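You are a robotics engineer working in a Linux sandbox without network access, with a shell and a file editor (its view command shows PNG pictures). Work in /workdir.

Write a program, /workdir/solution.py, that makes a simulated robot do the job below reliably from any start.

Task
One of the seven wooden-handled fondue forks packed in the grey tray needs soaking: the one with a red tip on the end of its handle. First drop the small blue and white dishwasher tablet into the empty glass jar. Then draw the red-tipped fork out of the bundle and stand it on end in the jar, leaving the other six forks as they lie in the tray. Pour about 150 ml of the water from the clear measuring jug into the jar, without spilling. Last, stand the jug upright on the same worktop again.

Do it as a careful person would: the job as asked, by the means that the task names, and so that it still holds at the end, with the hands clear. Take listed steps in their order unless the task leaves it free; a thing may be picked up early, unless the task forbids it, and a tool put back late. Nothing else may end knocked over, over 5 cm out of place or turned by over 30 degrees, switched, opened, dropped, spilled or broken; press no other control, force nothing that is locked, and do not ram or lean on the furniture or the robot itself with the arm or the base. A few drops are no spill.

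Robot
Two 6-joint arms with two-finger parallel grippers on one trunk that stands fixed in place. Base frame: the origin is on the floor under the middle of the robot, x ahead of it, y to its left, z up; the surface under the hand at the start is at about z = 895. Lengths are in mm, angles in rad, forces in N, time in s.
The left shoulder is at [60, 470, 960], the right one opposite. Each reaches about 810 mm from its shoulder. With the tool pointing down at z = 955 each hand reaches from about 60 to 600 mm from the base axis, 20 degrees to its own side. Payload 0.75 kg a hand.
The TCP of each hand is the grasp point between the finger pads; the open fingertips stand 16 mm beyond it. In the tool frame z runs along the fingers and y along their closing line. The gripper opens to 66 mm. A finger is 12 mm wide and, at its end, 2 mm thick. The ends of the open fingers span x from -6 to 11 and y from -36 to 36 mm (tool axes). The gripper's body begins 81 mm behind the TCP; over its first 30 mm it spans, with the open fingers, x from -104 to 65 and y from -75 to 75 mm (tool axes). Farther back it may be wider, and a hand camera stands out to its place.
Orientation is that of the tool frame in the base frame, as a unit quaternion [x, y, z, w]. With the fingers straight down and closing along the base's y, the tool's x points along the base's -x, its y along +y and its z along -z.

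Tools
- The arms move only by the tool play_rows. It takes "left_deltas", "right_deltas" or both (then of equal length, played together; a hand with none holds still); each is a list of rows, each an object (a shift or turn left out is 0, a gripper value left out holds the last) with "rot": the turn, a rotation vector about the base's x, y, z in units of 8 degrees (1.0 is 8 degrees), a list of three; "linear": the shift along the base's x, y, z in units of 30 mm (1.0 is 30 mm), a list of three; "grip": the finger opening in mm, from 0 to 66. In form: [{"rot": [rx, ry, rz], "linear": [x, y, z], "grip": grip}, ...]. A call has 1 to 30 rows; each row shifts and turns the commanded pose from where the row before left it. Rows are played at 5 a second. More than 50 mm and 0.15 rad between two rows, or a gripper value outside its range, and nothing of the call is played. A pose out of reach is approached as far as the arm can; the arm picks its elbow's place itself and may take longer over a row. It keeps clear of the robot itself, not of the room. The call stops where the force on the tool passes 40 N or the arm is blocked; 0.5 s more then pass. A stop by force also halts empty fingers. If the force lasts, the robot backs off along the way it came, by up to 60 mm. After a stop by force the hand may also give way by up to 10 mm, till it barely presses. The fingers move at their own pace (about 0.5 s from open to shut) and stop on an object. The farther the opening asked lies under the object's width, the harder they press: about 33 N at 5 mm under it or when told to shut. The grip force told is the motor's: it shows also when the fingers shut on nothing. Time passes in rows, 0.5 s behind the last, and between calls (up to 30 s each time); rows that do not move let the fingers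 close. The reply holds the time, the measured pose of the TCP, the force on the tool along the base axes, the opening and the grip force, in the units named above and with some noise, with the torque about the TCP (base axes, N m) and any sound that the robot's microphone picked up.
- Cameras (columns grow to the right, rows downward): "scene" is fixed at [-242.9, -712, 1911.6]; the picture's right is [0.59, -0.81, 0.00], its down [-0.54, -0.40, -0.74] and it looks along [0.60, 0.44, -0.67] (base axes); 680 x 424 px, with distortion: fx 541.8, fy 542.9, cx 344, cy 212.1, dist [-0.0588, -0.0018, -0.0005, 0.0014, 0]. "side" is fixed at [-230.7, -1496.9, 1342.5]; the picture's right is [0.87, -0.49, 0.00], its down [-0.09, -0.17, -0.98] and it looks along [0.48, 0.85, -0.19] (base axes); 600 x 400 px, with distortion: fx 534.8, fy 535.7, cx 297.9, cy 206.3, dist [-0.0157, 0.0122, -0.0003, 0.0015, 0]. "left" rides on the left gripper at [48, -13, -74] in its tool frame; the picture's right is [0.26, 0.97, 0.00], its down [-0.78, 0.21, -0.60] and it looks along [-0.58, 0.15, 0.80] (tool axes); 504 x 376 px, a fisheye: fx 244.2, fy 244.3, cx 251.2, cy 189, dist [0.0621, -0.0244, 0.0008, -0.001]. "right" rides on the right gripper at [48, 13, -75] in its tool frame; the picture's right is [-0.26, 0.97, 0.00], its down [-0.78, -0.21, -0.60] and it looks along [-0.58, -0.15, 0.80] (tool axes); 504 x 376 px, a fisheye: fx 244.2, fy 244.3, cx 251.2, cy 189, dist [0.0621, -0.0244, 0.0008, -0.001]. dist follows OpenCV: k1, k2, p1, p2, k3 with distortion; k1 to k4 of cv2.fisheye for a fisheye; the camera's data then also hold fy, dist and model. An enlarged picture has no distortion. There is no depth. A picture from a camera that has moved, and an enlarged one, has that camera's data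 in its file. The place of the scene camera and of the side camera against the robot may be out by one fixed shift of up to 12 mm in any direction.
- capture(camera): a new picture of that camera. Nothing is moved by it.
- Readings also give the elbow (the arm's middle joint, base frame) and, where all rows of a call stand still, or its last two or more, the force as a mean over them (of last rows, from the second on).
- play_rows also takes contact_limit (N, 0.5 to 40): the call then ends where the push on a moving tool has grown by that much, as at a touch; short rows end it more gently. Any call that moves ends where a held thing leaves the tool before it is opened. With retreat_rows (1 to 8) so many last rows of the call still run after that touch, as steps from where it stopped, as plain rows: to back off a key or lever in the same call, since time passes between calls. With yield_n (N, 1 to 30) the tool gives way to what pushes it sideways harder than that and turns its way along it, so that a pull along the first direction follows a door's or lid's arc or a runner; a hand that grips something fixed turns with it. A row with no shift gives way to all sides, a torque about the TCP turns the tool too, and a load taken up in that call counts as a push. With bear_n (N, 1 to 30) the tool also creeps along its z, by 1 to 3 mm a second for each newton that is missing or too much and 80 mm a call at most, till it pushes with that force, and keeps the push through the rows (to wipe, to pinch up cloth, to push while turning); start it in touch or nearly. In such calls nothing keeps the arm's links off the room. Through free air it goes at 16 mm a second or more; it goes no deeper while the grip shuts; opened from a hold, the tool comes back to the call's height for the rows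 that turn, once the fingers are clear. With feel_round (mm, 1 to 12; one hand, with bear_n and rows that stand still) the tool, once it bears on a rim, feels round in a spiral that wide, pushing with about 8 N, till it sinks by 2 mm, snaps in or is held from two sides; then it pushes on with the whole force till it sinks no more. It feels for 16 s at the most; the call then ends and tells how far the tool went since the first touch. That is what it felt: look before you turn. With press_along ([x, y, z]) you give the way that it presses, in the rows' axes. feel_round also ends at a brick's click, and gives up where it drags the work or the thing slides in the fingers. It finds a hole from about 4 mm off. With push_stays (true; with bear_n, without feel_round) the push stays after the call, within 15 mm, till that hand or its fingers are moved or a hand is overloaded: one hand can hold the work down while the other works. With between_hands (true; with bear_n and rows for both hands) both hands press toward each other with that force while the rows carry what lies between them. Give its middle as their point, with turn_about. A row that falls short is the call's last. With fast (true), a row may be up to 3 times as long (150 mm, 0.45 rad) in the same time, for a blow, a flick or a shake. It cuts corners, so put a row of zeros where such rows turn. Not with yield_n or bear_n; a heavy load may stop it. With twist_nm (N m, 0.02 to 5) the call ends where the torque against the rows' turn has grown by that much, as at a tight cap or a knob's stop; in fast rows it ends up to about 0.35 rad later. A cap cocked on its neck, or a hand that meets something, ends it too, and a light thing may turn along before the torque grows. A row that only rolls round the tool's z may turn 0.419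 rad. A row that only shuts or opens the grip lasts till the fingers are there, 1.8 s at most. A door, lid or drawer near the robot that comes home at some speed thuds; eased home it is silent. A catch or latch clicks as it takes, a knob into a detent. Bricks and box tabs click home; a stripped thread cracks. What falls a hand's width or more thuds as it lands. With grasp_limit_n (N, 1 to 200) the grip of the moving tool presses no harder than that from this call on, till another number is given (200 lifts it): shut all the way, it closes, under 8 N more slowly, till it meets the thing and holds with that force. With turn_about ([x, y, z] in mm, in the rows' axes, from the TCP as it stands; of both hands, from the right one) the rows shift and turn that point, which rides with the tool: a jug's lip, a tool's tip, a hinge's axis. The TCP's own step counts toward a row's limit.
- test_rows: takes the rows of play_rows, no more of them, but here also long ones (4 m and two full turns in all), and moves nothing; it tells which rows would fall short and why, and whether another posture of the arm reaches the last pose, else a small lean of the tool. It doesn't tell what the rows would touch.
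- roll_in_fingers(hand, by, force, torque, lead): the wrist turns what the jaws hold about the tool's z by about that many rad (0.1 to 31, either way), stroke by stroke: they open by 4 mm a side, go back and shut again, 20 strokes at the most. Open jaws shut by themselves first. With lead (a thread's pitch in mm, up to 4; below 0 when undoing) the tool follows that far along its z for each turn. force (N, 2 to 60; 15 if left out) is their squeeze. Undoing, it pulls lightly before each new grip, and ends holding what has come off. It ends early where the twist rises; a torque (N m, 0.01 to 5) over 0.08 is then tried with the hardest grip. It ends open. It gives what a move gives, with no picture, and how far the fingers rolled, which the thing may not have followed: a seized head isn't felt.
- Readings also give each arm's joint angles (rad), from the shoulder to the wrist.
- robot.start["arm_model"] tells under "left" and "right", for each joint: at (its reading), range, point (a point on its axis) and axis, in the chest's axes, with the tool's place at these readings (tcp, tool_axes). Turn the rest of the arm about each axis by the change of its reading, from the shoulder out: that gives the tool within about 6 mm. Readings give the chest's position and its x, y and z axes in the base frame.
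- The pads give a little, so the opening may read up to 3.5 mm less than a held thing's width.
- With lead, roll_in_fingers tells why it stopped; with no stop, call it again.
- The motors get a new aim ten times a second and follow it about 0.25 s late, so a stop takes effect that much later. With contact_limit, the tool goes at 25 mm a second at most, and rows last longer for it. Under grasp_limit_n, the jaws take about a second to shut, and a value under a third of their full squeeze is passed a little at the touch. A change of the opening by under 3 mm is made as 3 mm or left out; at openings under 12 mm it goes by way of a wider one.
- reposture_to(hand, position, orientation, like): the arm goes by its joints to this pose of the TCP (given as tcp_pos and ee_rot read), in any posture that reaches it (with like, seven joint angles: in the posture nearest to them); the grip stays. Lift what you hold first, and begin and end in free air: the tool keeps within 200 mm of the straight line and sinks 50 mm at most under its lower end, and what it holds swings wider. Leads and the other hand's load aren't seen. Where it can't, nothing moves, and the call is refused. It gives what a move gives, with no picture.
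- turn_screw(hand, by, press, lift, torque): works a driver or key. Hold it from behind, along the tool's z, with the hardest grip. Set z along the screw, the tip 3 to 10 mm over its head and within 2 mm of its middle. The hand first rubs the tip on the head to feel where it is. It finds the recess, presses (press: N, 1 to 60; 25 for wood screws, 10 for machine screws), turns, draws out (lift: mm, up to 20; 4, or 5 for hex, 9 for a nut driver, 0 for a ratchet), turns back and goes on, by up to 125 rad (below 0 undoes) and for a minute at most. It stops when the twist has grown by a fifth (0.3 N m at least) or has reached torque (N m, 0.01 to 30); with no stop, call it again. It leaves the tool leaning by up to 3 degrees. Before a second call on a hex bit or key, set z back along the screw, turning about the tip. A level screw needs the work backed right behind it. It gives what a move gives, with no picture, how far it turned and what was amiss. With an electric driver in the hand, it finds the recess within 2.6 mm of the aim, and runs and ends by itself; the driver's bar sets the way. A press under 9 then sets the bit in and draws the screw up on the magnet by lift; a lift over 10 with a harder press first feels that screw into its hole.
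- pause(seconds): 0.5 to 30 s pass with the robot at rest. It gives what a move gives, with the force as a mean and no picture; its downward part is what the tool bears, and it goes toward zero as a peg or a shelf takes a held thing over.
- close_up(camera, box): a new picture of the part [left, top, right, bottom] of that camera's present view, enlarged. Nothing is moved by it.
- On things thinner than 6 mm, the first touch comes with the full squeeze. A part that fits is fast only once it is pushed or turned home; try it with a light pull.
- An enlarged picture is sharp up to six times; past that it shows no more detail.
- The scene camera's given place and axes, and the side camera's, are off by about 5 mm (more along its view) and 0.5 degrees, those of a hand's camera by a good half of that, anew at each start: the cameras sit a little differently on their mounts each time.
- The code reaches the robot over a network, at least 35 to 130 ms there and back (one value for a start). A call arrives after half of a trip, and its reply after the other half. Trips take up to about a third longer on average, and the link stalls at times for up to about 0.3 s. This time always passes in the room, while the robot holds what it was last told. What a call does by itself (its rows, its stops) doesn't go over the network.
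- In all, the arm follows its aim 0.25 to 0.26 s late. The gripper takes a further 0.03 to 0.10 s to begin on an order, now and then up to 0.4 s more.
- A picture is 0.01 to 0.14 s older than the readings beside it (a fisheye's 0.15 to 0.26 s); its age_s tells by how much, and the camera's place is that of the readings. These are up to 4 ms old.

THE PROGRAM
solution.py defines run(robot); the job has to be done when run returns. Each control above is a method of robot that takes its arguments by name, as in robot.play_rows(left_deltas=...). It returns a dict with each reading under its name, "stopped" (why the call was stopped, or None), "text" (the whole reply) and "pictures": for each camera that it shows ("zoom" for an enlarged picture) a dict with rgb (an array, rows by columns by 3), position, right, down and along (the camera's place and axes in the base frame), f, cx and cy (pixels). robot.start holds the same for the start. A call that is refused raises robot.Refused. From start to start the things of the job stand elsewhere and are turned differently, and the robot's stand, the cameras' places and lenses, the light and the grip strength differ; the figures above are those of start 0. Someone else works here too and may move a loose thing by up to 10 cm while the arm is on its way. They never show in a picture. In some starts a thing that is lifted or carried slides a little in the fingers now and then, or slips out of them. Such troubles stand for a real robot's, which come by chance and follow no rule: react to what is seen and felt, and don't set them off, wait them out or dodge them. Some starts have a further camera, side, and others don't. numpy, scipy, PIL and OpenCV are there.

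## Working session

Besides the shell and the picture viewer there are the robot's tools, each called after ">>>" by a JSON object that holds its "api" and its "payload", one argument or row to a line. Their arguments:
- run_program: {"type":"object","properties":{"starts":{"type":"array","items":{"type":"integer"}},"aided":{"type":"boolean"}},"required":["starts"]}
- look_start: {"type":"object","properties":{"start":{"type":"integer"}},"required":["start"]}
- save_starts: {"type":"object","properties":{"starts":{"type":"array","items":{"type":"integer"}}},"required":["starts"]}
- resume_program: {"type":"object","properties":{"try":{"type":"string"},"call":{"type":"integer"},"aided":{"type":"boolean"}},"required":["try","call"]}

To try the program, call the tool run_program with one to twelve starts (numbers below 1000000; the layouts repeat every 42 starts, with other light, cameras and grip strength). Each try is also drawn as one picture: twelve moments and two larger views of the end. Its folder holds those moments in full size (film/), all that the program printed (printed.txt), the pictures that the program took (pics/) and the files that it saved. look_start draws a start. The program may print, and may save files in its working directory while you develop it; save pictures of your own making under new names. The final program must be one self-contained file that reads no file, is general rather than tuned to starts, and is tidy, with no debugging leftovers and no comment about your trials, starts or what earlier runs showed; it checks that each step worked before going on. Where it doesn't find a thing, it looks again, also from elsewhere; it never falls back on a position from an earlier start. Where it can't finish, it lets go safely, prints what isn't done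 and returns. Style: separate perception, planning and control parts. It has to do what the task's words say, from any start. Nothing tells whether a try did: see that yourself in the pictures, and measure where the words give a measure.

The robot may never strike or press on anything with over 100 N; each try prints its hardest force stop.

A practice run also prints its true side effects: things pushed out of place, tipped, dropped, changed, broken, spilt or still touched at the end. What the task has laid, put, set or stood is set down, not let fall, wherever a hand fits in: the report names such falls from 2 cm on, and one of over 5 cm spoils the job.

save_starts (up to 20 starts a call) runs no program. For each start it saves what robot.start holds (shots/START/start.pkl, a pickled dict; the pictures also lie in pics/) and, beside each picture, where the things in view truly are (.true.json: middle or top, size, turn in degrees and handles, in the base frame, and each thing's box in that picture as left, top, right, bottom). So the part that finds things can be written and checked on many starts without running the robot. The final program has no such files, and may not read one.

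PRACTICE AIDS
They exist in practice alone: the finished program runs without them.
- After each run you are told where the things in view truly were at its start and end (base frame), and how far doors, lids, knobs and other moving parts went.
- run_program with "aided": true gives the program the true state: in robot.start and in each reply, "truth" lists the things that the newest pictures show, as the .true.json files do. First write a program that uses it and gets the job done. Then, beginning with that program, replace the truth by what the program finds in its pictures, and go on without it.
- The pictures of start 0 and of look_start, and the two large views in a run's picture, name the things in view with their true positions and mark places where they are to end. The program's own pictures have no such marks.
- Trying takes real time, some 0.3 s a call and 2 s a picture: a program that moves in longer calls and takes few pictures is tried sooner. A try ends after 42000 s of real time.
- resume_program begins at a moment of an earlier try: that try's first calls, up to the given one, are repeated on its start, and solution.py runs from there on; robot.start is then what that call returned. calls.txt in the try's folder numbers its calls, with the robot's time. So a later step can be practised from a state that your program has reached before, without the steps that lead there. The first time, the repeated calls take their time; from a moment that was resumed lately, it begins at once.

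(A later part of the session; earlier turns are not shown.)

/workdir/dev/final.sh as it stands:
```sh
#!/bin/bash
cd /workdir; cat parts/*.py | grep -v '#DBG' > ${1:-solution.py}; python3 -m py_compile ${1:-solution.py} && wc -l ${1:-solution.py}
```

```bash
cd /workdir && cat parts/p_job*
```

```text
# ======================================================================================
# Control: the job, step by step
# ======================================================================================

WANTED = 150.0  # ml to pour
JAR_SLACK, JUG_SLACK = 15.0, 25.0  # by how much less it may seem to be, as seen in the jar and as missed in the jug
ATTEMPTS = 8
MOVED = 12.0  # a thing farther than this from where it was seen has been moved


class Load:
    """What a hand holds: the tool in its frame, the opening that frees it, where it may be set down, and its shape."""

    def __init__(self, arm, grasp, opening, place, body):
        self.arm, self.opening, self.place, self.body = arm, opening, place, body
        self.grasp = self.first_grasp = grasp

    @property
    def pose(self):
        return self.arm.pose @ inverse(self.grasp)


def need(value, trouble):
    if value is None:
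        raise Trouble(trouble)
    return value


class Job:
    def __init__(self, robot):
        self.arms = [Arm(robot, side) for side in ("right", "left")]
        self.eyes = Eyes(robot, self.arms)
        self.scene = None
        self.tablet_dropped = False
        self.stood = None  # how the fork was last known to stand in the jar
        self.home = None  # where the jug stood before it was first lifted
        self.restagings = self.pours = 0  # how often it was set elsewhere, and how often poured from
        self.doubted = []  # where a glance has missed the jug; if a whole look finds it there again, that holds
        self.full = self.water = None  # ml in the jug, before any pouring and now
        self.levels = []  # the water levels seen since the last pouring
        self.last_looks = []  # pictures from near by of how the last step ended
        self.chosen = None  # the arm and the grasp of the present attempt

    @property
    def load(self):
        return next((arm.load for arm in self.arms if arm.load), None)

    # ---- moving

    @staticmethod
    def go(arm, route, speed, turn_speed, grip=None):
        """Follow a free way. The joints' friction can pass for a push, so after one stop it goes on slowly."""
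        trouble = f"the {arm.side} arm finds no free way"
        try:
            arm.follow(need(route(), trouble), speed, turn_speed, grip)
        except Stopped:
            print("Going on slowly")  #DBG
            arm.follow(need(route(), trouble), speed / 3, turn_speed / 3, grip)

    def travel(self, arm, goal, opening, grip=None):
        """Go to joint angles or a pose."""
        q, space = goal if goal.ndim == 1 else arm.kinematics.solve(goal), self.scene.space(arm, opening, arm.held)
        if np.isnan(q).any() or space.clearance(arm.q[None])[0] < -5:
            raise Trouble(f"the {arm.side} arm cannot set out")
        self.go(arm, lambda: space.joint_route(arm.q, q), *((120, 0.45) if arm.load else (180, 0.55)), grip)

    def park(self, arm):
        q = Eyes.posture(arm, *Eyes.PARK)
        if np.abs(q - arm.q).max() > 0.1:
            self.travel(arm, q, arm.opening)
        if arm.opening < 60:
            arm.grip(66)

    def carry_jug(self, goal):
        load = self.load
        self.go(load.arm, lambda: carrying_route(self.scene, load.arm, load.grasp, load.pose, goal), 80, 0.35)

    def pick_up(self, load, least, most):
        """Shut the fingers and lift; the opening has to stay between least and most."""
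        arm, start = load.arm, load.arm.pose
        if not least < arm.grip(0) < most:
            print("      missed", arm.opening)  #DBG
            self.back_off(arm, load.opening, start)
            raise Trouble("the fingers missed their hold")
        arm.load, arm.holding = load, True
        seq = [arm.opening]  #DBG
        for height, speed in ((22, 30), (LIFT, 60)):
            arm.straight(shifted(start, height * Z), speed)
            seq.append(arm.opening); height > 30 and print("      opening", seq)  #DBG
            if not least < arm.opening < most:
                print("      opening", seq)  #DBG
                self.lower(start @ inverse(load.grasp))
                raise Trouble("the hold did not bear")

    def let_go(self, opening):
        arm = self.load.arm
        arm.load, arm.holding = None, False
        arm.grip(opening)

    def back_off(self, arm, opening, T):
        """Open the fingers and draw them out from round a thing, by way of the pose in which they lie free of it."""
        arm.grip(opening)
        arm.settle(T, 3, 3)
        arm.straight(withdrawn(T, 30), speed=40)
        arm.settle(withdrawn(T, 65), 8)

    def lower(self, place):
        """Bring the load down on a place under it, let go and back off."""
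        load, arm = self.load, self.load.arm
        arm.creep(place @ load.grasp, -Z, 7, 8)
        print("   put down", place[:2, 3].round(), round(load.pose[2, 3] - place[2, 3], 1))  #DBG
        self.let_go(load.opening)
        slid = np.clip(arm.pose[2, 3] - (place @ load.first_grasp)[2, 3], 0, 25 * (load.body is JUG_BALLS))
        self.back_off(arm, load.opening, shifted(arm.pose, -slid * Z))

    def bring_jug_back(self, exactly):
        """Carry the jug to over a free place near its own; returns that place."""
        scene, load = self.scene, self.load
        for load.grasp in (load.grasp, load.first_grasp):
            place = plan_setting_down(scene, load.arm, load.grasp, load.opening, load.place, exactly)
            if place is not None:
                scene.jug = place
                self.carry_jug(shifted(place, LIFT * Z))
                return place
        raise Trouble("there is no room for the jug")

    def put_down(self, exactly=False):
        """Set what is held on its place, or the jug near it, and back off."""
        load, arm, place = self.load, self.load.arm, self.load.place
        self.park(self.scene.other(arm))
        if arm.burdened:
            place, grasp = self.bring_jug_back(exactly), self.jug_in_fingers(arm)
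            if grasp is not None and askew(grasp, load.grasp) > 15 * DEG:
                load.grasp = grasp
                place = self.bring_jug_back(exactly)
        else:
            self.travel(arm, shifted(place, LIFT * Z) @ load.grasp, arm.opening)
        near = shifted(place, 35 * Z) @ load.grasp
        arm.straight(near)
        arm.settle(near, 3, 2)
        self.lower(place)

    def clear_hands(self):
        """From wherever a step broke off: draw the hands out, put down what is held, and park."""
        for arm in self.arms:
            arm.holding = False
            arm.wait(0.5)
            if arm.load and arm.opening < arm.EMPTY:
                self.let_go(arm.opening)
            space = self.scene.space(arm, arm.opening, arm.held, without=["other arm"])
            for _ in range(6):
                out = shifted(arm.pose, 30 * Z) if arm.load else withdrawn(arm.pose, 30)
                if space.clearance(arm.q[None])[0] > 8 or ease(arm.kinematics, arm.kinematics.solve(out)) < 0.05:
                    break
                arm.straight(out, speed=40)
        if self.load:
            self.put_down()
        for arm in self.arms:
            self.park(arm)

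    def recover(self):
        for _ in range(2):
            try:
                return self.clear_hands()
            except Trouble as mishap:
                print(f"While clearing the hands: {mishap}.")
        return self.clear_hands()

    # ---- looking

    def take_in(self, cameras):
        """Make the scene anew from pictures of the whole worktop; tells what is not to be seen, if anything."""
        covers = [Cover(camera) for camera in cameras]
        jar, jug = find_vessels(cameras, covers, (self.scene.jar, self.scene.jug) if self.scene else ())
        if jar is None:
            return "the jar or the jug"
        in_jar = tablet_in(jar, cameras)
        tablet = None if self.tablet_dropped else find_tablet(cameras, jar, 0.6 if in_jar is None else 0.8)
        fork = find_fork(cameras)
        stood = standing_fork(jar, cameras, fork, self.stood)
        self.stood = self.stood if stood is None else stood
        scene = self.scene = Scene(self.arms, *covered_cells(covers, Room.CELL), tablet, fork, jar, jug)
        scene.tablet_in_jar, scene.fork_in_jar = in_jar, stood
        self.tablet_dropped = self.tablet_dropped or (tablet is None and in_jar is not None)
        self.levels += jug_levels(jug, cameras)
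        self.water = jug_volume(np.median(self.levels)) if self.levels else self.water
        print("   found", [None if T is None else T[:2, 3].round().tolist() for T in (scene.tablet, scene.fork, jar, jug)], round(yaw_of(jug) / DEG), "in jar", scene.tablet_in_jar is not None, scene.fork_in_jar is not None, "water", self.water and round(self.water))  #DBG
        missing = {"the tablet": tablet is None and not self.tablet_dropped, "the water": self.water is None,
                   "the red-tipped fork": scene.fork is None and scene.fork_in_jar is None}
        return next((name for name, lost in missing.items() if lost), None)

    def tour(self, places):
        """The pictures that both hands take from those of some places that are free."""
        cameras = []
        for arm in self.arms:
            for place in places:
                q = Eyes.posture(arm, *place)
                if self.scene is None:
                    arm.follow([q])
                elif self.scene.space(arm, 66).clearance(q[None])[0] > 25:
                    self.travel(arm, q, 66)
                cameras += self.eyes.from_hand(arm)
            if self.scene is None:
                arm.follow([Eyes.posture(arm, *place) for place in (Eyes.SURVEY[0], Eyes.PARK)])
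            self.park(arm)
        return cameras

    def look_over(self):
        """Find all things, from above and with both hands; where one is missing, from further places too."""
        if self.scene is None:
            cameras = self.eyes.survey()
        else:
            for arm in self.arms:
                self.park(arm)
            cameras = self.eyes.whole_worktop() + self.tour(Eyes.SURVEY)
        cameras, self.last_looks = cameras + self.last_looks, []
        missing = self.take_in(cameras) and self.take_in(cameras + self.tour(Eyes.FURTHER))
        if missing:
            raise Trouble(f"{missing} is nowhere to be seen")

    def post(self, worker, poses, sights, across=None):
        """Bring the free hand to where it can watch the worker at the jar; returns its arm."""
        q = need(plan_post(self.scene, worker, poses, sights, across), "the jar cannot be watched from anywhere")
        self.travel(self.scene.other(worker), q, 66)
        return self.scene.other(worker)

    def look_at_jar(self, watcher):
        """Find the jar anew; tells how far it is from where it was thought to be."""
        scene, last = self.scene, self.scene.jar
        centre = apply(last, 65 * Z)
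        cameras = self.eyes.from_hand(watcher, centre, 100) + self.eyes.from_above(centre, 190)
        scene.jar = need(refind_vessel(jar_outline, last, scene.jug, cameras), "the jar is not to be seen")
        return apart(scene.jar, last)

    # ---- the tablet

    def take_tablet(self):
        tablet = self.scene.tablet
        arm, grasp, width = need(plan_tablet(self.scene), "the tablet is out of reach")
        self.chosen = arm, grasp
        self.travel(arm, shifted(tablet @ grasp, 90 * Z), width + 16, grip=width + 16)
        arm.straight(backed(tablet @ grasp, 60))
        for back in (24, 0):
            cameras = self.eyes.from_hand(arm, tablet[:3, 3], 50)
            tablet = refind_tablet(tablet, cameras)
            if tablet is None:
                self.last_looks = cameras[:1]
                raise Moved("tablet")
            G = backed(tablet @ grasp, back)
            arm.creep(G, G[:3, 2], 12)
        self.pick_up(Load(arm, grasp, width + 16, tablet, TABLET_BALLS), width - 5, width + 5)

    def drop_tablet(self):
        self.take_tablet()
        scene, arm = self.scene, self.load.arm
        for _ in range(ATTEMPTS):
            self.park(scene.other(arm))
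            R = need(plan_drop(scene, arm), "the jar is out of reach")
            poses = drop_poses(scene.jar, R)
            self.travel(arm, poses[0], arm.opening)
            watcher = self.post(arm, poses, poses[:, :3, 3])
            if self.look_at_jar(watcher) > MOVED:
                continue
            over, inside = drop_poses(scene.jar, R)
            arm.creep(inside, -Z, 20, 3)
            if self.look_at_jar(watcher) < 8:
                self.let_go(arm.opening + 9)
                arm.straight(over)
                self.last_looks = self.eyes.from_hand(watcher, apply(scene.jar, 30 * Z), 70)[-1:]
                return
            arm.straight(over)
        raise Trouble("the jar does not stay in its place")

    # ---- the fork

    def take_fork(self, holds):
        fork = self.scene.fork
        arm, grasp = self.chosen = need(plan_fork(self.scene, holds), "the fork is out of reach")
        self.travel(arm, fork_poses(fork, grasp)[0], FORK_OPENING, grip=FORK_OPENING)
        for stage in ("over", "down", "shut"):
            cameras = self.eyes.from_hand(arm, apply(fork, 40 * Z), 60)
            seen = refind_fork(fork, cameras)
            allowed = MOVED if stage == "over" else 5
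            if seen is None or apart(seen, fork) > allowed or seen[:3, 2] @ fork[:3, 2] < 0.98:
                self.last_looks = cameras[:1]
                raise Moved("fork")
            print("   fork", stage, arm.side, round(np.arccos(grasp[2, 2]) / DEG), (difference(arm.pose, seen @ grasp)[:3] @ seen[:3, :3]).round(1), round(apart(seen, fork), 1)) if stage == "shut" else None  #DBG
            fork = seen
            _, over, G = fork_poses(fork, grasp)
            if stage == "over":
                arm.straight(shifted(over, 14 * Z), speed=40)
                arm.creep(over, -Z, 7, 1.2)
            elif stage == "down" and arm.creep(G, -Z, 5, 1.5) > 4.5:
                raise Trouble("the fingers do not get between the forks")
        self.pick_up(Load(arm, grasp, FORK_OPENING, fork, FORK_BALLS), 5, 13)

    def look_at_fork(self, watcher):
        """Find how the fork lies in the fingers now."""
        arm, fork = self.load.arm, self.load.pose
        cameras = self.eyes.from_hand(arm, apply(fork, 45 * Z), 60, trim=False)
        cameras += self.eyes.from_hand(watcher, apply(fork, 60 * Z), 80)
        seen = need(held_fork(fork, cameras), "the red tip is not to be seen in the fingers")
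        print("   held", (apply(inverse(fork) @ seen, [[0, 0, 0], [0, 0, FORK_LENGTH]]) - [[0, 0, 0], [0, 0, FORK_LENGTH]]).round(1).tolist())  #DBG
        self.load.grasp = inverse(seen) @ arm.pose

    def stand_fork(self):
        scene = self.scene
        holds = footholds(scene)
        self.take_fork(holds)
        arm, load = self.load.arm, self.load
        for _ in range(ATTEMPTS):
            self.park(scene.other(arm))
            score, poses = plan_standing(scene, arm, load.grasp, holds)
            if not np.isfinite(score):
                raise Trouble("the fork cannot be brought over the jar")
            last, forks = scene.jar, poses[:4] @ inverse(load.grasp)
            self.travel(arm, poses[0], 10)
            sights = np.concatenate([apply(fork, np.outer([0, 50, 100], Z)) for fork in forks[[0, 3]]])
            watcher = self.post(arm, poses, sights, np.arctan2(poses[0][1, 2], poses[0][0, 2]))
            self.look_at_fork(watcher)
            if self.look_at_jar(watcher) > MOVED:
                continue
            forks = scene.jar @ inverse(last) @ forks
            entry, mouth, middle = forks[:3] @ load.grasp
            arm.settle(entry, 2.5)
            arm.straight(mouth, speed=40)
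            arm.straight(middle, speed=40)
            arm.settle(middle, 3, 2)
            self.look_at_fork(watcher)
            if in_mouth(scene.jar, load.pose):
                break
            arm.straight(mouth, speed=40)
            arm.straight(shifted(entry, 20 * Z), speed=40)
        else:
            raise Trouble("the fork does not get into the jar")
        down = forks[3] @ load.grasp
        arm.straight(shifted(down, 12 * Z), speed=30)
        arm.creep(down, -Z, 6, 2.5)
        print("   down", difference(arm.pose, down)[:3].round(1), "prongs", (apply(load.pose, FORK_LENGTH * Z) - scene.jar[:3, 3]).round(1))  #DBG
        self.let_go(FORK_OPENING)
        scene.fork_in_jar = self.stood = inverse(scene.jar) @ down @ inverse(load.grasp)
        arm.grip(44)
        arm.straight(backed(down, 45), speed=40)
        self.park(arm)
        self.last_looks = self.eyes.from_hand(watcher)

    # ---- the jug

    def take_jug(self, arm, grasp, opening, place):
        scene, self.chosen = self.scene, (arm, grasp)
        G, centre = scene.jug @ grasp, apply(scene.jug, [-25, 0, 70])
        self.travel(arm, withdrawn(G, 65), opening, grip=opening)
        for back, goal in ((65, 30), (30, 0)):
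            cameras = self.eyes.from_hand(arm, centre, 100, trim=False) + self.eyes.from_above(centre, 170)
            seen = refind_vessel(jug_body_outline, scene.jug, scene.jar, cameras)
            if (seen is None or apart(seen, scene.jug) > MOVED) and all(apart(scene.jug, T) > 5 for T in self.doubted):
                self.doubted.append(scene.jug)
                scene.jug = scene.jug if seen is None else with_handle(seen, cameras)
                arm.straight(withdrawn(G, 65), speed=40)
                raise Moved("jug")
            arm.creep(withdrawn(G, goal), unit((withdrawn(G, goal) - withdrawn(G, back))[:3, 3]), 12, 2)
        self.pick_up(Load(arm, grasp, opening, place, JUG_BALLS), *((5.5, 13) if by_handle(grasp) else (1.6, 9)))
        self.load.grasp = sagged(grasp)

    def jug_in_fingers(self, watcher):
        """The grasp in which the jug is now seen to be held; or None."""
        load, centre = self.load, apply(self.load.pose, [-20, 0, 70])
        cameras = self.eyes.from_hand(watcher, centre, 105, trim=watcher is not load.arm)[-1:]
        seen = held_jug(load.pose, load.arm.pose, cameras + self.eyes.from_above(centre, 130))
        return None if seen is None else inverse(seen) @ load.arm.pose

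    def look_at_jug(self, watcher):
        grasp = self.jug_in_fingers(watcher)
        self.load.grasp = self.load.grasp if grasp is None else grasp

    def tip(self, jar, direction, tilt, turn_speed):
        """Turn the jug about its lip to a tilt."""
        arm, now = self.load.arm, np.arccos(self.load.pose[2, 2])
        tilts = np.linspace(now, tilt, int(abs(tilt - now) / 0.05) + 2)[1:]
        poses = [pouring_pose(jar, direction, t) @ self.load.grasp for t in tilts]
        arm.follow(arm.joints_along(poses), 150, turn_speed)

    def dip(self, direction, watcher):
        """Dip briskly to the tilt at which the jug keeps just what is to stay in it; again if too little arrives."""
        load, jar, beyond, centre = self.load, self.scene.jar, 2 * DEG, apply(self.scene.jar, 25 * Z)
        for _ in range(2):
            end, self.water = brim_tilt(self.full - WANTED) + beyond, self.full - WANTED
            self.tip(jar, direction, end, 0.3)
            load.arm.wait(2)
            print("   read tilt %.1f of %.1f" % (np.arccos(load.pose[2, 2]) / DEG, end / DEG), "lip", (apply(load.pose, JUG_LIP) - apply(self.scene.jar, JAR_HEIGHT * Z)).round(1))  #DBG
            self.tip(jar, direction, end - 14 * DEG, 0.5)
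            load.arm.wait(1.5)
            poured = jar_volume(jar, self.eyes.from_hand(watcher, centre, 60)[1:] + self.eyes.from_above(centre, 70))
            print("   in the jar", poured and round(poured))  #DBG
            if poured is None or abs(poured - WANTED) > 60:
                return
            self.water, beyond = self.full - poured, end - brim_tilt(self.full - poured)
            if poured > WANTED - JAR_SLACK:
                return

    def pour(self, direction):
        """Bring the lip over the jar, with the free hand watching, till the water is near it; then pour."""
        jar, load, arm = self.scene.jar, self.load, self.load.arm
        ready = brim_tilt(self.water) - 8 * DEG
        self.carry_jug(pouring_pose(jar, direction, 0))
        jugs = np.array([pouring_pose(jar, direction, tilt * DEG) for tilt in (0, 30, 55, 70, 88)])
        sights = apply(jugs[2], [(48, 0, 140), (-48, 0, 140), (43, 0, 0), (-43, 0, 0), (45, 0, 70), (-45, 0, 70)])
        watcher = self.post(arm, jugs @ load.grasp, sights, direction)
        try:
            for tilt in (0, 30 * DEG, ready - 8 * DEG, ready):
                if tilt:
                    self.tip(jar, direction, tilt, 0.3)
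                if tilt in (0, ready) and self.look_at_jar(watcher) > MOVED:
                    raise Moved("jar")
                jar, grasp = self.scene.jar, self.jug_in_fingers(watcher)
                if grasp is None or askew(grasp, load.first_grasp) > 22 * DEG:
                    raise Trouble("the jug does not lie in the fingers as it should")
                load.grasp = grasp
                arm.settle(pouring_pose(jar, direction, tilt) @ grasp, 2.5)
            if np.linalg.norm(apply(load.pose, JUG_LIP) - apply(pouring_pose(jar, direction, ready), JUG_LIP)) > 9:
                raise Trouble("the jug's lip does not come over the jar")
            print("   water %.0f ready %.1f [%d]" % (self.water, ready / DEG, len(self.eyes.robot.log)))  #DBG
            self.full, self.levels, self.pours = self.full or self.water, [], self.pours + 1
            self.dip(direction, watcher)
        finally:
            self.tip(jar, direction, 0, 0.4)
            self.look_at_jug(watcher)

    def fill_jar(self):
        """Pour, or else first set the jug where its handle can be taken from the side."""
        scene = self.scene
        self.home = scene.jug if self.home is None else self.home
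        restaging, pour = plan_jug(scene, self.restagings)
        if restaging:
            print("   restage", restaging[0].side, restaging[1][:3, 3].round(), restaging[3][:2, 3].round(), round(yaw_of(restaging[3]) / DEG))  #DBG
            self.take_jug(*restaging)
            self.restagings += 1
            self.look_at_jug(restaging.arm)
        elif pour:
            print("   pour", pour.arm.side, pour.grasp[:3, 3].round(), round(pour.direction / DEG), round(pour.worth, 1))  #DBG
            self.take_jug(pour.arm, pour.grasp, HANDLE_OPENING, self.home)
            self.look_at_jug(pour.arm)
            self.pour(pour.direction)
        else:
            raise Trouble("the jug is out of reach")
        self.put_down(exactly=bool(restaging))

    # ---- the whole

    def still_to_do(self):
        """The steps whose outcome has not been seen, in their order, each with its words."""
        poured = self.pours > 1 or (self.pours and self.full - self.water > WANTED - JUG_SLACK)
        steps = [(self.tablet_dropped, self.drop_tablet, "dropping the tablet into the jar"),
                 (self.scene and self.scene.fork_in_jar is not None, self.stand_fork, "standing the fork in the jar"),
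                 (poured, self.fill_jar, "pouring the water")]
        return [(step, words) for done, step, words in steps if not done]

    def carry_out(self):
        """After each step, and after each mishap, look at everything and go on from what is seen."""
        tried, failures = Counter(), defaultdict(list)
        self.look_over()
        while self.still_to_do():
            step, words = self.still_to_do()[0]
            tried[words] += 1
            if tried[words] > ATTEMPTS:
                raise Trouble(f"{words} did not succeed")
            print("==", step.__name__, "[%d]" % len(self.eyes.robot.log))  #DBG
            self.scene.failures, self.chosen = failures[words], None
            try:
                step()
            except Trouble as mishap:
                print(f"While {words}: {mishap}.")
                print("   at [%d]" % len(self.eyes.robot.log))  #DBG
                if self.chosen and (tried[words] > 1 or not isinstance(mishap, Moved)):
                    failures[words].append(self.chosen)
                self.recover()
            self.look_over()


def run(robot):
    job = Job(robot)
    try:
        job.carry_out()
        print(f"Done: the tablet and the fork are in the jar, with about {job.full - job.water:.0f} ml of water.")
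    except Exception as trouble:  # whatever went wrong, the hands are to be cleared
        undone = [words for _, words in job.still_to_do()]
        print(f"Given up: {trouble}. Not done: {'; '.join(undone) or 'the last check'}.")
        try:
            if job.scene:
                job.recover()
        except (Trouble, robot.Refused) as trouble:
            print(f"The hands could not be cleared either: {trouble}.")
```

```bash
cd /workdir && dev/final.sh && python3 dev/lint.py solution.py; grep -n "DBG\|open(\|pickle\|truth\|import" solution.py; cp solution.py out/solution_052.py; md5sum solution.py; ls runs | tail -3
```

```text
2511 solution.py
unused attrs set()
lines >120: 0 >130: 0 max 120
['                print(f"While clearing the hands: {mishap}.")', '                print(f"While {words}: {mishap}.")', '        print(f"Done: the tablet and the fork are in the jar, with about {job.full - job.water:.0f} ml of water.")', '        print(f"Given up: {trouble}. Not done: {\'; \'.join(undone) or \'the last check\'}.")', '            print(f"The hands could not be cleared either: {trouble}.")']
8:import copy
9:from collections import Counter, defaultdict, namedtuple
10:from itertools import product
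12:import cv2
13:import numpy as np
14:from scipy import ndimage, optimize
15:from scipy.sparse import csgraph
16:from scipy.spatial.transform import Rotation
bba7193d7d2aa61b02e65f621b0075fc  solution.py
051_start1223
051_start1224
051_start1226
```

>>> {"api": "run_program", "payload": {
  "starts": [1227,1228,1229,1230,1231,1233]
}}

```text
start 1227: the program ran to its end; ended at 776 s after 431 calls; force stops 0; side effects: none; picture: runs/052_start1227/film.png
truly, at the start (base frame, mm): dishwasher tablet middle [282.0, 208.0, 902.0], turned -57.0 degrees; empty jar middle [390.0, 238.0, 957.0], turned -90.0 degrees; fondue fork middle [320.0, 31.0, 916.0], turned -90.0 degrees; empty jar top [390.0, 238.0, 901.0], turned -90.0 degrees; measuring jug middle [510.0, -36.0, 965.0], turned -22.0 degrees; right worktop top [430.0, -300.0, 895.0], turned -90.0 degrees; fondue fork middle [299.0, 31.0, 916.0], turned -90.0 degrees; fondue fork middle [341.0, 31.0, 916.0], turned -90.0 degrees; thermometer button middle [316.0, -632.0, 917.0], slid to -0.0 (shut 0.0, open 5.0); probe thermometer middle [352.0, -731.0, 904.0], turned -160.0 degrees; kettle switch middle [553.0, -488.0, 933.0], turned to 0.0 degrees (shut 0.0, open 14.0); fondue fork middle [278.0, 31.0, 916.0], turned -90.0 degrees; fondue fork middle [257.0, 31.0, 916.0], turned -90.0 degrees; fondue fork middle [362.0, 31.0, 916.0], turned -90.0 degrees; kettle lid middle [651.0, -435.0, 1110.0], turned to -0.0 degrees (shut 0.0, open 82.0); fondue fork middle [383.0, 31.0, 916.0], turned -90.0 degrees
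truly, at the end (base frame, mm): dishwasher tablet middle [380.0, 245.0, 908.0], turned 98.0 degrees; empty jar middle [391.0, 238.0, 957.0], turned -90.0 degrees; fondue fork middle [368.0, 227.0, 1008.0], turned 28.0 degrees; empty jar top [391.0, 238.0, 901.0], turned -90.0 degrees; measuring jug middle [492.0, -3.0, 965.0], turned -63.0 degrees; right worktop top [430.0, -300.0, 895.0], turned -90.0 degrees; fondue fork middle [298.0, 31.0, 916.0], turned -90.0 degrees; fondue fork middle [341.0, 31.0, 916.0], turned -90.0 degrees; thermometer button middle [316.0, -632.0, 917.0], slid to -0.0 (shut 0.0, open 5.0); probe thermometer middle [352.0, -731.0, 904.0], turned -160.0 degrees; cooker front left knob middle [230.0, -920.0, 857.0], turned to 180.0 degrees (shut 180.0, open 0.0)
truly, parts that move: thermometer button slides from 0 (shut) to 5 (open) mm: -0 at the start, -0 to -0 on the way, -0 at the end; kettle switch turns from 0 (shut) to 14 (open) degrees: 0 at the start, 0 to 0 on the way, 0 at the end; kettle lid turns from 0 (shut) to 82 (open) degrees: -0 at the start, -0 to -0 on the way, -0 at the end; cooker front left knob turns from 180 (shut) to 0 (open) degrees: 180 at the start, 180 to 180 on the way, 180 at the end; top utensil drawer slides from 0 (shut) to 410 (open) mm: 0 at the start, 0 to 0 on the way, 0 at the end; top cutlery drawer slides from 0 (shut) to 410 (open) mm: 0 at the start, 0 to 0 on the way, 0 at the end; compost bucket handle turns from 0 (shut) to 170 (open) degrees: -0 at the start, -0 to -0 on the way, -0 at the end; tap spout turns from -25 (shut) to 55 (open) degrees: 0 at the start, 0 to 0 on the way, 0 at the end
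Done: the tablet and the fork are in the jar, with about 153 ml of water.

start 1228: the program ran to its end; ended at 729 s after 444 calls; force stops 0; side effects: none; picture: runs/052_start1228/film.png
truly, at the start (base frame, mm): dishwasher tablet middle [364.0, 56.0, 902.0], turned 22.0 degrees; empty jar middle [455.0, 58.0, 957.0], turned -162.0 degrees; fondue fork middle [370.0, -146.0, 916.0], turned -90.0 degrees; empty jar top [455.0, 58.0, 901.0], turned -162.0 degrees; measuring jug middle [541.0, -224.0, 965.0], turned 175.0 degrees; right worktop top [480.0, -450.0, 895.0], turned -90.0 degrees; fondue fork middle [349.0, -146.0, 916.0], turned -90.0 degrees; fondue fork middle [391.0, -146.0, 916.0], turned -90.0 degrees; tap spout middle [655.0, 490.0, 1033.0], turned to 0.0 degrees (shut -25.0, open 55.0); thermometer button middle [366.0, -782.0, 917.0], slid to -0.0 (shut 0.0, open 5.0); kettle switch middle [603.0, -638.0, 933.0], turned to 0.0 degrees (shut 0.0, open 14.0); fork tray middle [370.0, -149.0, 910.0], turned 0.0 degrees; kettle lid middle [701.0, -585.0, 1110.0], turned to -0.0 degrees (shut 0.0, open 82.0); probe thermometer middle [402.0, -881.0, 904.0], turned -160.0 degrees; fondue fork middle [307.0, -146.0, 916.0], turned -90.0 degrees; fondue fork middle [328.0, -146.0, 916.0], turned -90.0 degrees
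truly, at the end (base frame, mm): dishwasher tablet middle [463.0, 71.0, 908.0], turned 59.0 degrees; empty jar middle [454.0, 58.0, 957.0], turned -163.0 degrees; fondue fork middle [435.0, 75.0, 1008.0], turned -43.0 degrees; empty jar top [454.0, 58.0, 901.0], turned -163.0 degrees; measuring jug middle [534.0, -239.0, 965.0], turned 135.0 degrees; right worktop top [480.0, -450.0, 895.0], turned -90.0 degrees; fondue fork middle [349.0, -146.0, 916.0], turned -90.0 degrees; fondue fork middle [391.0, -146.0, 916.0], turned -90.0 degrees; thermometer button middle [366.0, -782.0, 917.0], slid to -0.0 (shut 0.0, open 5.0); probe thermometer middle [402.0, -881.0, 904.0], turned -160.0 degrees
truly, parts that move: tap spout turns from -25 (shut) to 55 (open) degrees: 0 at the start, 0 to 0 on the way, 0 at the end; thermometer button slides from 0 (shut) to 5 (open) mm: -0 at the start, -0 to -0 on the way, -0 at the end; kettle switch turns from 0 (shut) to 14 (open) degrees: 0 at the start, 0 to 0 on the way, 0 at the end; kettle lid turns from 0 (shut) to 82 (open) degrees: -0 at the start, -0 to -0 on the way, -0 at the end; top cutlery drawer slides from 0 (shut) to 410 (open) mm: 0 at the start, 0 to 0 on the way, 0 at the end; kitchen tap lever turns from 0 (shut) to 32 (open) degrees: -0 at the start, -0 to -0 on the way, -0 at the end; soap pump slides from 0 (shut) to 12 (open) mm: -0 at the start, -0 to -0 on the way, -0 at the end; compost bucket handle turns from 0 (shut) to 170 (open) degrees: -0 at the start, -0 to -0 on the way, -0 at the end
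While dropping the tablet into the jar: the left arm was stopped in row 7 (left hand): the held thing left the tool; the commanded pose is now the measured one.
Done: the tablet and the fork are in the jar, with about 151 ml of water.

start 1229: the program ran to its end; ended at 688 s after 409 calls; force stops 0; side effects: none; picture: runs/052_start1229/film.png
truly, at the start (base frame, mm): dishwasher tablet middle [324.0, 101.0, 902.0], turned 44.0 degrees; empty jar middle [470.0, 121.0, 957.0], turned 159.0 degrees; fondue fork middle [320.0, -123.0, 916.0], turned -90.0 degrees; empty jar top [470.0, 121.0, 901.0], turned 159.0 degrees; measuring jug middle [476.0, -128.0, 965.0], turned -95.0 degrees; right worktop top [430.0, -200.0, 895.0], turned -90.0 degrees; fondue fork middle [299.0, -123.0, 916.0], turned -90.0 degrees; fondue fork middle [341.0, -123.0, 916.0], turned -90.0 degrees; thermometer button middle [316.0, -532.0, 917.0], slid to -0.0 (shut 0.0, open 5.0); probe thermometer middle [352.0, -631.0, 904.0], turned -160.0 degrees; kettle switch middle [553.0, -388.0, 933.0], turned to 0.0 degrees (shut 0.0, open 14.0); kettle lid middle [651.0, -335.0, 1110.0], turned to -0.0 degrees (shut 0.0, open 82.0); top utensil drawer middle [445.0, -455.0, 796.0], slid to 0.0 (shut 0.0, open 410.0); kettle middle [650.0, -363.0, 1009.0], turned -90.0 degrees; tap spout middle [605.0, 740.0, 1033.0], turned to 0.0 degrees (shut -25.0, open 55.0); fork tray middle [320.0, -126.0, 910.0], turned 0.0 degrees
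truly, at the end (base frame, mm): dishwasher tablet middle [474.0, 121.0, 908.0], turned 134.0 degrees; empty jar middle [470.0, 121.0, 957.0], turned 159.0 degrees; fondue fork middle [482.0, 100.0, 1011.0], turned 117.0 degrees; empty jar top [470.0, 121.0, 901.0], turned 159.0 degrees; measuring jug middle [476.0, -100.0, 965.0], turned -96.0 degrees; right worktop top [430.0, -200.0, 895.0], turned -90.0 degrees; fondue fork middle [299.0, -123.0, 916.0], turned -90.0 degrees; fondue fork middle [341.0, -123.0, 916.0], turned -90.0 degrees; thermometer button middle [316.0, -532.0, 917.0], slid to -0.0 (shut 0.0, open 5.0); probe thermometer middle [352.0, -631.0, 904.0], turned -160.0 degrees; cooker front left knob middle [230.0, -820.0, 857.0], turned to 180.0 degrees (shut 180.0, open 0.0); cooker back left knob middle [230.0, -924.0, 857.0], turned to 180.0 degrees (shut 180.0, open 0.0)
truly, parts that move: thermometer button slides from 0 (shut) to 5 (open) mm: -0 at the start, -0 to -0 on the way, -0 at the end; kettle switch turns from 0 (shut) to 14 (open) degrees: 0 at the start, 0 to 0 on the way, 0 at the end; kettle lid turns from 0 (shut) to 82 (open) degrees: -0 at the start, -0 to -0 on the way, -0 at the end; top utensil drawer slides from 0 (shut) to 410 (open) mm: 0 at the start, 0 to 0 on the way, 0 at the end; tap spout turns from -25 (shut) to 55 (open) degrees: 0 at the start, 0 to 0 on the way, 0 at the end; cooker front left knob turns from 180 (shut) to 0 (open) degrees: 180 at the start, 180 to 180 on the way, 180 at the end; cooker back left knob turns from 180 (shut) to 0 (open) degrees: 180 at the start, 180 to 180 on the way, 180 at the end; top cutlery drawer slides from 0 (shut) to 410 (open) mm: 0 at the start, 0 to 0 on the way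, 0 at the end
Done: the tablet and the fork are in the jar, with about 145 ml of water.

start 1230: the program ran to its end; ended at 607 s after 362 calls; force stops 0; side effects: none; picture: runs/052_start1230/film.png
truly, at the start (base frame, mm): dishwasher tablet middle [303.0, 20.0, 902.0], turned -140.0 degrees; empty jar middle [404.0, -22.0, 957.0], turned -63.0 degrees; fondue fork middle [320.0, -308.0, 916.0], turned -90.0 degrees; empty jar top [404.0, -22.0, 901.0], turned -63.0 degrees; measuring jug middle [576.0, -224.0, 965.0], turned -30.0 degrees; right worktop top [430.0, -350.0, 895.0], turned -90.0 degrees; fondue fork middle [299.0, -308.0, 916.0], turned -90.0 degrees; fondue fork middle [341.0, -308.0, 916.0], turned -90.0 degrees; fork tray middle [320.0, -311.0, 910.0], turned 0.0 degrees; fondue fork middle [278.0, -308.0, 916.0], turned -90.0 degrees; fondue fork middle [257.0, -308.0, 916.0], turned -90.0 degrees; fondue fork middle [362.0, -308.0, 916.0], turned -90.0 degrees; thermometer button middle [316.0, -682.0, 917.0], slid to -0.0 (shut 0.0, open 5.0); fondue fork middle [383.0, -308.0, 916.0], turned -90.0 degrees; kettle switch middle [553.0, -538.0, 933.0], turned to 0.0 degrees (shut 0.0, open 14.0); tap spout middle [605.0, 590.0, 1033.0], turned to 0.0 degrees (shut -25.0, open 55.0)
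truly, at the end (base frame, mm): dishwasher tablet middle [399.0, -9.0, 908.0], turned -140.0 degrees; empty jar middle [403.0, -23.0, 957.0], turned -63.0 degrees; fondue fork middle [424.0, -13.0, 1012.0], turned -147.0 degrees; empty jar top [403.0, -23.0, 901.0], turned -63.0 degrees; measuring jug middle [581.0, -225.0, 965.0], turned -30.0 degrees; right worktop top [430.0, -350.0, 895.0], turned -90.0 degrees; fondue fork middle [298.0, -308.0, 916.0], turned -90.0 degrees; fondue fork middle [342.0, -308.0, 916.0], turned -90.0 degrees; thermometer button middle [316.0, -682.0, 917.0], slid to -0.0 (shut 0.0, open 5.0); probe thermometer middle [352.0, -781.0, 904.0], turned -160.0 degrees; cooker front left knob middle [230.0, -970.0, 857.0], turned to 180.0 degrees (shut 180.0, open 0.0)
truly, parts that move: thermometer button slides from 0 (shut) to 5 (open) mm: -0 at the start, -0 to -0 on the way, -0 at the end; kettle switch turns from 0 (shut) to 14 (open) degrees: 0 at the start, 0 to 0 on the way, 0 at the end; tap spout turns from -25 (shut) to 55 (open) degrees: 0 at the start, 0 to 0 on the way, 0 at the end; cooker front left knob turns from 180 (shut) to 0 (open) degrees: 180 at the start, 180 to 180 on the way, 180 at the end; kitchen tap lever turns from 0 (shut) to 32 (open) degrees: -0 at the start, -0 to -0 on the way, -0 at the end; kettle lid turns from 0 (shut) to 82 (open) degrees: -0 at the start, -0 to -0 on the way, -0 at the end; top cutlery drawer slides from 0 (shut) to 410 (open) mm: 0 at the start, 0 to 0 on the way, 0 at the end; soap pump slides from 0 (shut) to 12 (open) mm: -0 at the start, -0 to -0 on the way, -0 at the end
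While dropping the tablet into the jar: the tablet has been moved.
Done: the tablet and the fork are in the jar, with about 142 ml of water.

start 1231: the program ran to its end; ended at 527 s after 327 calls; force stops 0; side effects: none; picture: runs/052_start1231/film.png
truly, at the start (base frame, mm): dishwasher tablet middle [307.0, 82.0, 902.0], turned -28.0 degrees; empty jar middle [486.0, 76.0, 957.0], turned 126.0 degrees; fondue fork middle [320.0, -84.0, 916.0], turned -90.0 degrees; empty jar top [486.0, 76.0, 901.0], turned 126.0 degrees; measuring jug middle [543.0, -155.0, 965.0], turned -20.0 degrees; right worktop top [430.0, -300.0, 895.0], turned -90.0 degrees; fondue fork middle [299.0, -84.0, 916.0], turned -90.0 degrees; fondue fork middle [341.0, -84.0, 916.0], turned -90.0 degrees; thermometer button middle [316.0, -632.0, 917.0], slid to -0.0 (shut 0.0, open 5.0); probe thermometer middle [352.0, -731.0, 904.0], turned -160.0 degrees; kettle switch middle [553.0, -488.0, 933.0], turned to 0.0 degrees (shut 0.0, open 14.0); kettle lid middle [651.0, -435.0, 1110.0], turned to -0.0 degrees (shut 0.0, open 82.0); tap spout middle [605.0, 640.0, 1033.0], turned to 0.0 degrees (shut -25.0, open 55.0); kettle middle [650.0, -463.0, 1009.0], turned -90.0 degrees; top utensil drawer middle [445.0, -555.0, 796.0], slid to 0.0 (shut 0.0, open 410.0); kettle base middle [650.0, -432.0, 906.0], turned -90.0 degrees
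truly, at the end (base frame, mm): dishwasher tablet middle [498.0, 75.0, 914.0], turned -36.0 degrees; empty jar middle [486.0, 76.0, 957.0], turned 126.0 degrees; fondue fork middle [511.0, 78.0, 1008.0], turned -174.0 degrees; empty jar top [486.0, 76.0, 901.0], turned 126.0 degrees; measuring jug middle [544.0, -154.0, 965.0], turned -19.0 degrees; right worktop top [430.0, -300.0, 895.0], turned -90.0 degrees; fondue fork middle [299.0, -84.0, 916.0], turned -90.0 degrees; fondue fork middle [342.0, -84.0, 916.0], turned -90.0 degrees; thermometer button middle [316.0, -632.0, 917.0], slid to -0.0 (shut 0.0, open 5.0); probe thermometer middle [352.0, -731.0, 904.0], turned -160.0 degrees; cooker front left knob middle [230.0, -920.0, 857.0], turned to 180.0 degrees (shut 180.0, open 0.0)
truly, parts that move: thermometer button slides from 0 (shut) to 5 (open) mm: -0 at the start, -0 to -0 on the way, -0 at the end; kettle switch turns from 0 (shut) to 14 (open) degrees: 0 at the start, 0 to 0 on the way, 0 at the end; kettle lid turns from 0 (shut) to 82 (open) degrees: -0 at the start, -0 to -0 on the way, -0 at the end; tap spout turns from -25 (shut) to 55 (open) degrees: 0 at the start, 0 to 0 on the way, 0 at the end; top utensil drawer slides from 0 (shut) to 410 (open) mm: 0 at the start, 0 to 0 on the way, 0 at the end; cooker front left knob turns from 180 (shut) to 0 (open) degrees: 180 at the start, 180 to 180 on the way, 180 at the end; kitchen tap lever turns from 0 (shut) to 32 (open) degrees: -0 at the start, -0 to -0 on the way, -0 at the end; top cutlery drawer slides from 0 (shut) to 410 (open) mm: 0 at the start, 0 to 0 on the way, 0 at the end
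Done: the tablet and the fork are in the jar, with about 137 ml of water.

start 1233: the program ran to its end; ended at 733 s after 409 calls; force stops 0; side effects: measuring jug tipped; spilled 152 ml or g; measuring jug was dropped, not set down; something was spilt; picture: runs/052_start1233/film.png
truly, at the start (base frame, mm): dishwasher tablet middle [384.0, 148.0, 902.0], turned -49.0 degrees; empty jar middle [534.0, 83.0, 957.0], turned 108.0 degrees; fondue fork middle [370.0, -160.0, 916.0], turned -90.0 degrees; empty jar top [534.0, 83.0, 901.0], turned 108.0 degrees; measuring jug middle [557.0, -87.0, 965.0], turned -86.0 degrees; right worktop top [480.0, -250.0, 895.0], turned -90.0 degrees; fondue fork middle [349.0, -160.0, 916.0], turned -90.0 degrees; fondue fork middle [391.0, -160.0, 916.0], turned -90.0 degrees; thermometer button middle [366.0, -582.0, 917.0], slid to -0.0 (shut 0.0, open 5.0); probe thermometer middle [402.0, -681.0, 904.0], turned -160.0 degrees; kettle switch middle [603.0, -438.0, 933.0], turned to 0.0 degrees (shut 0.0, open 14.0); fork tray middle [370.0, -163.0, 910.0], turned 0.0 degrees; kettle lid middle [701.0, -385.0, 1110.0], turned to -0.0 degrees (shut 0.0, open 82.0); top utensil drawer middle [495.0, -505.0, 796.0], slid to 0.0 (shut 0.0, open 410.0); fondue fork middle [307.0, -160.0, 916.0], turned -90.0 degrees; fondue fork middle [328.0, -160.0, 916.0], turned -90.0 degrees
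truly, at the end (base frame, mm): dishwasher tablet middle [548.0, 89.0, 914.0], turned 118.0 degrees; empty jar middle [535.0, 85.0, 957.0], turned 108.0 degrees; fondue fork middle [543.0, 61.0, 1008.0], turned 108.0 degrees; empty jar top [535.0, 85.0, 901.0], turned 108.0 degrees; measuring jug middle [386.0, 377.0, 929.0], turned -76.0 degrees; right worktop top [480.0, -250.0, 895.0], turned -90.0 degrees; fondue fork middle [349.0, -160.0, 916.0], turned -90.0 degrees; fondue fork middle [391.0, -160.0, 916.0], turned -90.0 degrees; thermometer button middle [366.0, -582.0, 917.0], slid to -0.0 (shut 0.0, open 5.0); probe thermometer middle [402.0, -681.0, 904.0], turned -160.0 degrees; cooker front left knob middle [280.0, -870.0, 857.0], turned to 180.0 degrees (shut 180.0, open 0.0); cooker back left knob middle [280.0, -974.0, 857.0], turned to 180.0 degrees (shut 180.0, open 0.0)
truly, parts that move: thermometer button slides from 0 (shut) to 5 (open) mm: -0 at the start, -0 to -0 on the way, -0 at the end; kettle switch turns from 0 (shut) to 14 (open) degrees: 0 at the start, 0 to 0 on the way, 0 at the end; kettle lid turns from 0 (shut) to 82 (open) degrees: -0 at the start, -0 to -0 on the way, -0 at the end; top utensil drawer slides from 0 (shut) to 410 (open) mm: 0 at the start, 0 to 0 on the way, 0 at the end; cooker front left knob turns from 180 (shut) to 0 (open) degrees: 180 at the start, 180 to 180 on the way, 180 at the end; cooker back left knob turns from 180 (shut) to 0 (open) degrees: 180 at the start, 180 to 180 on the way, 180 at the end; tap spout turns from -25 (shut) to 55 (open) degrees: 0 at the start, 0 to 0 on the way, -0 at the end; top cutlery drawer slides from 0 (shut) to 410 (open) mm: 0 at the start, 0 to 0 on the way, 0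 at the end
While pouring the water: the jug has been moved.
While pouring the water: the left arm was stopped in row 17 (left hand): the held thing left the tool; the commanded pose is now the measured one.
Given up: the jar or the jug is nowhere to be seen. Not done: pouring the water.
```

View /workdir/runs/052_start1233/film.png

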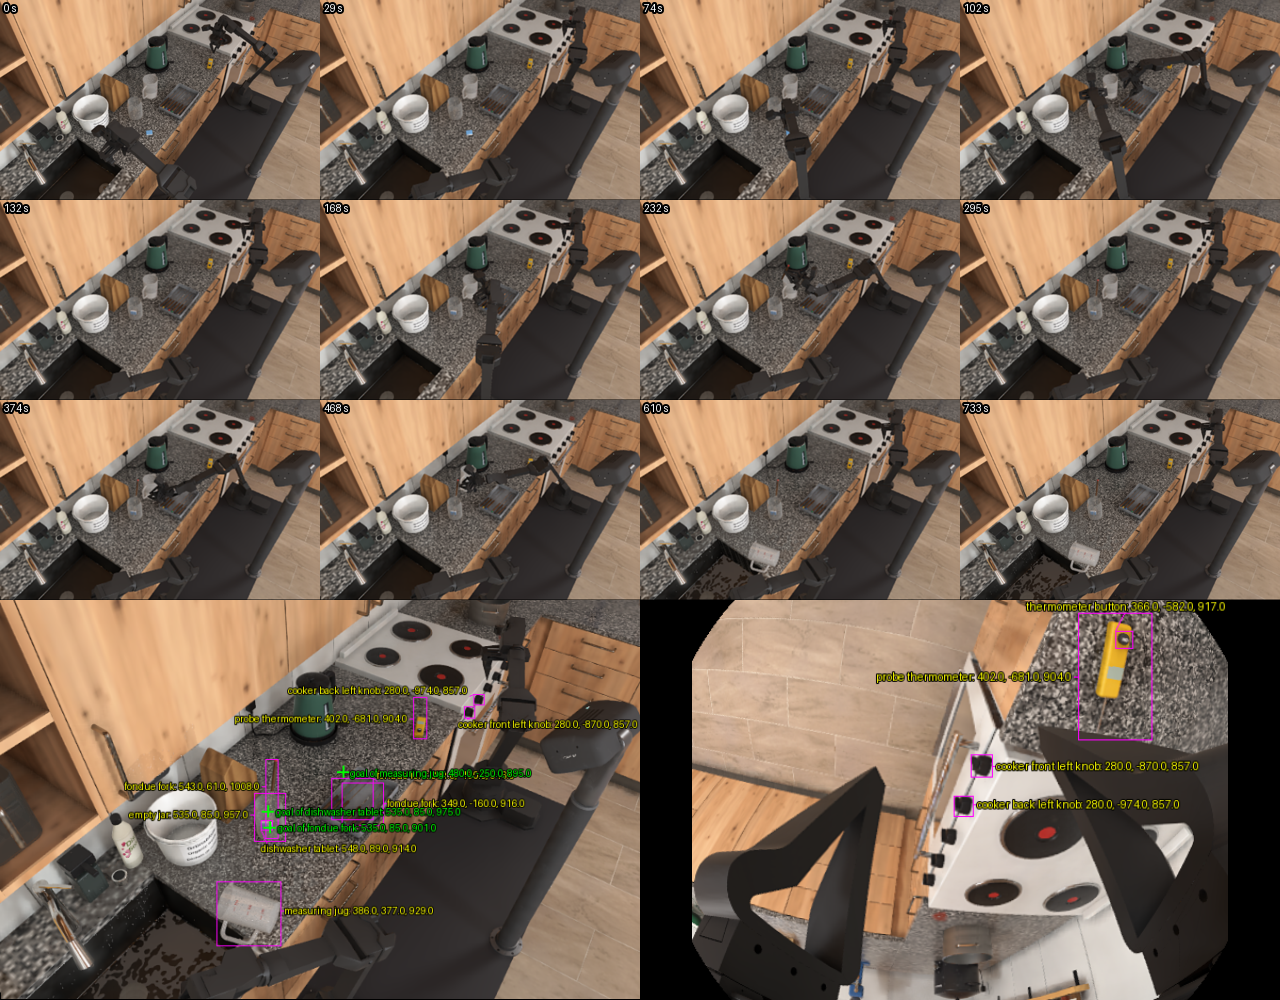

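```bash
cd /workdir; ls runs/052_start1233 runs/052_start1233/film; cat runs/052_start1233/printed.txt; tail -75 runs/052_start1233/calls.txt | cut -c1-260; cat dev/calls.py
```

```text
runs/052_start1233:
calls.txt
film
film.png
pics
printed.txt
solution.py

runs/052_start1233/film:
00_0s.png
01_29s.png
02_74s.png
03_102s.png
04_132s.png
05_168s.png
06_232s.png
07_295s.png
08_374s.png
09_468s.png
10_610s.png
11_733s.png
While pouring the water: the jug has been moved.
While pouring the water: the left arm was stopped in row 17 (left hand): the held thing left the tool; the commanded pose is now the measured one.
Given up: the jar or the jug is nowhere to be seen. Not done: pouring the water.
335 581.9 s play_rows
336 583.6 s play_rows
337 584.5 s play_rows
338 586.3 s play_rows
339 587.5 s play_rows
340 589.6 s play_rows
341 592.2 s play_rows
342 593.2 s pause
343 593.3 s capture
344 593.3 s close_up
345 593.4 s close_up
346 602.6 s play_rows
347 603.6 s pause
348 604.7 s pause
349 605.6 s play_rows
350 610.2 s play_rows
351 611.6 s play_rows
352 611.6 s close_up
353 611.7 s close_up
354 611.7 s close_up
355 611.8 s close_up
356 615.8 s play_rows
357 616.8 s pause
358 616.8 s capture
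359 619.3 s play_rows
360 620.3 s pause
361 620.4 s capture
362 623.6 s play_rows
363 624.7 s pause
364 624.7 s capture
365 628.3 s play_rows
366 629.4 s pause
367 629.4 s capture
368 635.7 s play_rows
369 639.6 s play_rows
370 640.7 s pause
371 640.7 s capture
372 643.1 s play_rows
373 644.2 s pause
374 644.2 s capture
375 647.4 s play_rows
376 648.5 s pause
377 648.5 s capture
378 651.9 s play_rows
379 653.0 s pause
380 653.0 s capture
381 659.0 s play_rows
382 670.5 s play_rows
383 671.5 s pause
384 671.6 s capture
385 675.8 s play_rows
386 676.9 s pause
387 676.9 s capture
388 680.5 s play_rows
389 681.6 s pause
390 681.6 s capture
391 684.4 s play_rows
392 685.5 s pause
393 685.5 s capture
394 691.9 s play_rows
395 696.9 s play_rows
396 697.9 s pause
397 698.0 s capture
398 702.2 s play_rows
399 703.2 s pause
400 703.3 s capture
401 706.9 s play_rows
402 708.0 s pause
403 708.0 s capture
404 710.6 s play_rows
405 711.7 s pause
406 711.7 s capture
407 718.1 s play_rows
408 731.5 s pause
409 732.6 s pause
exec(open('/workdir/dev/env.py').read())
log=load_rec(sys.argv[1]); a,b=int(sys.argv[2]),int(sys.argv[3])
for i,(n,k,r) in enumerate(log):
    if a<=i<=b:
        h=[x for x in('left','right') if x+'_deltas' in k]
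        if h:
            h=h[0]; d=30*np.sum([row.get('linear',[0,0,0]) for row in k[h+'_deltas']],0)
            print(i,'%.1f'%r['time'],h[0],len(k[h+'_deltas']),'cmd',d.round(1),'tcp',r[h+'_tcp_pos'],'F',r[h+'_force'],'g',r[h+'_grip_width'],r[h+'_grip_force'],r['stopped'] or '',[l for l in r['text'].split('\n') if 'sound' in l.lower() or 'hear' in l.lower()] or '')
        else: print(i,n,k.get('camera',''))
```

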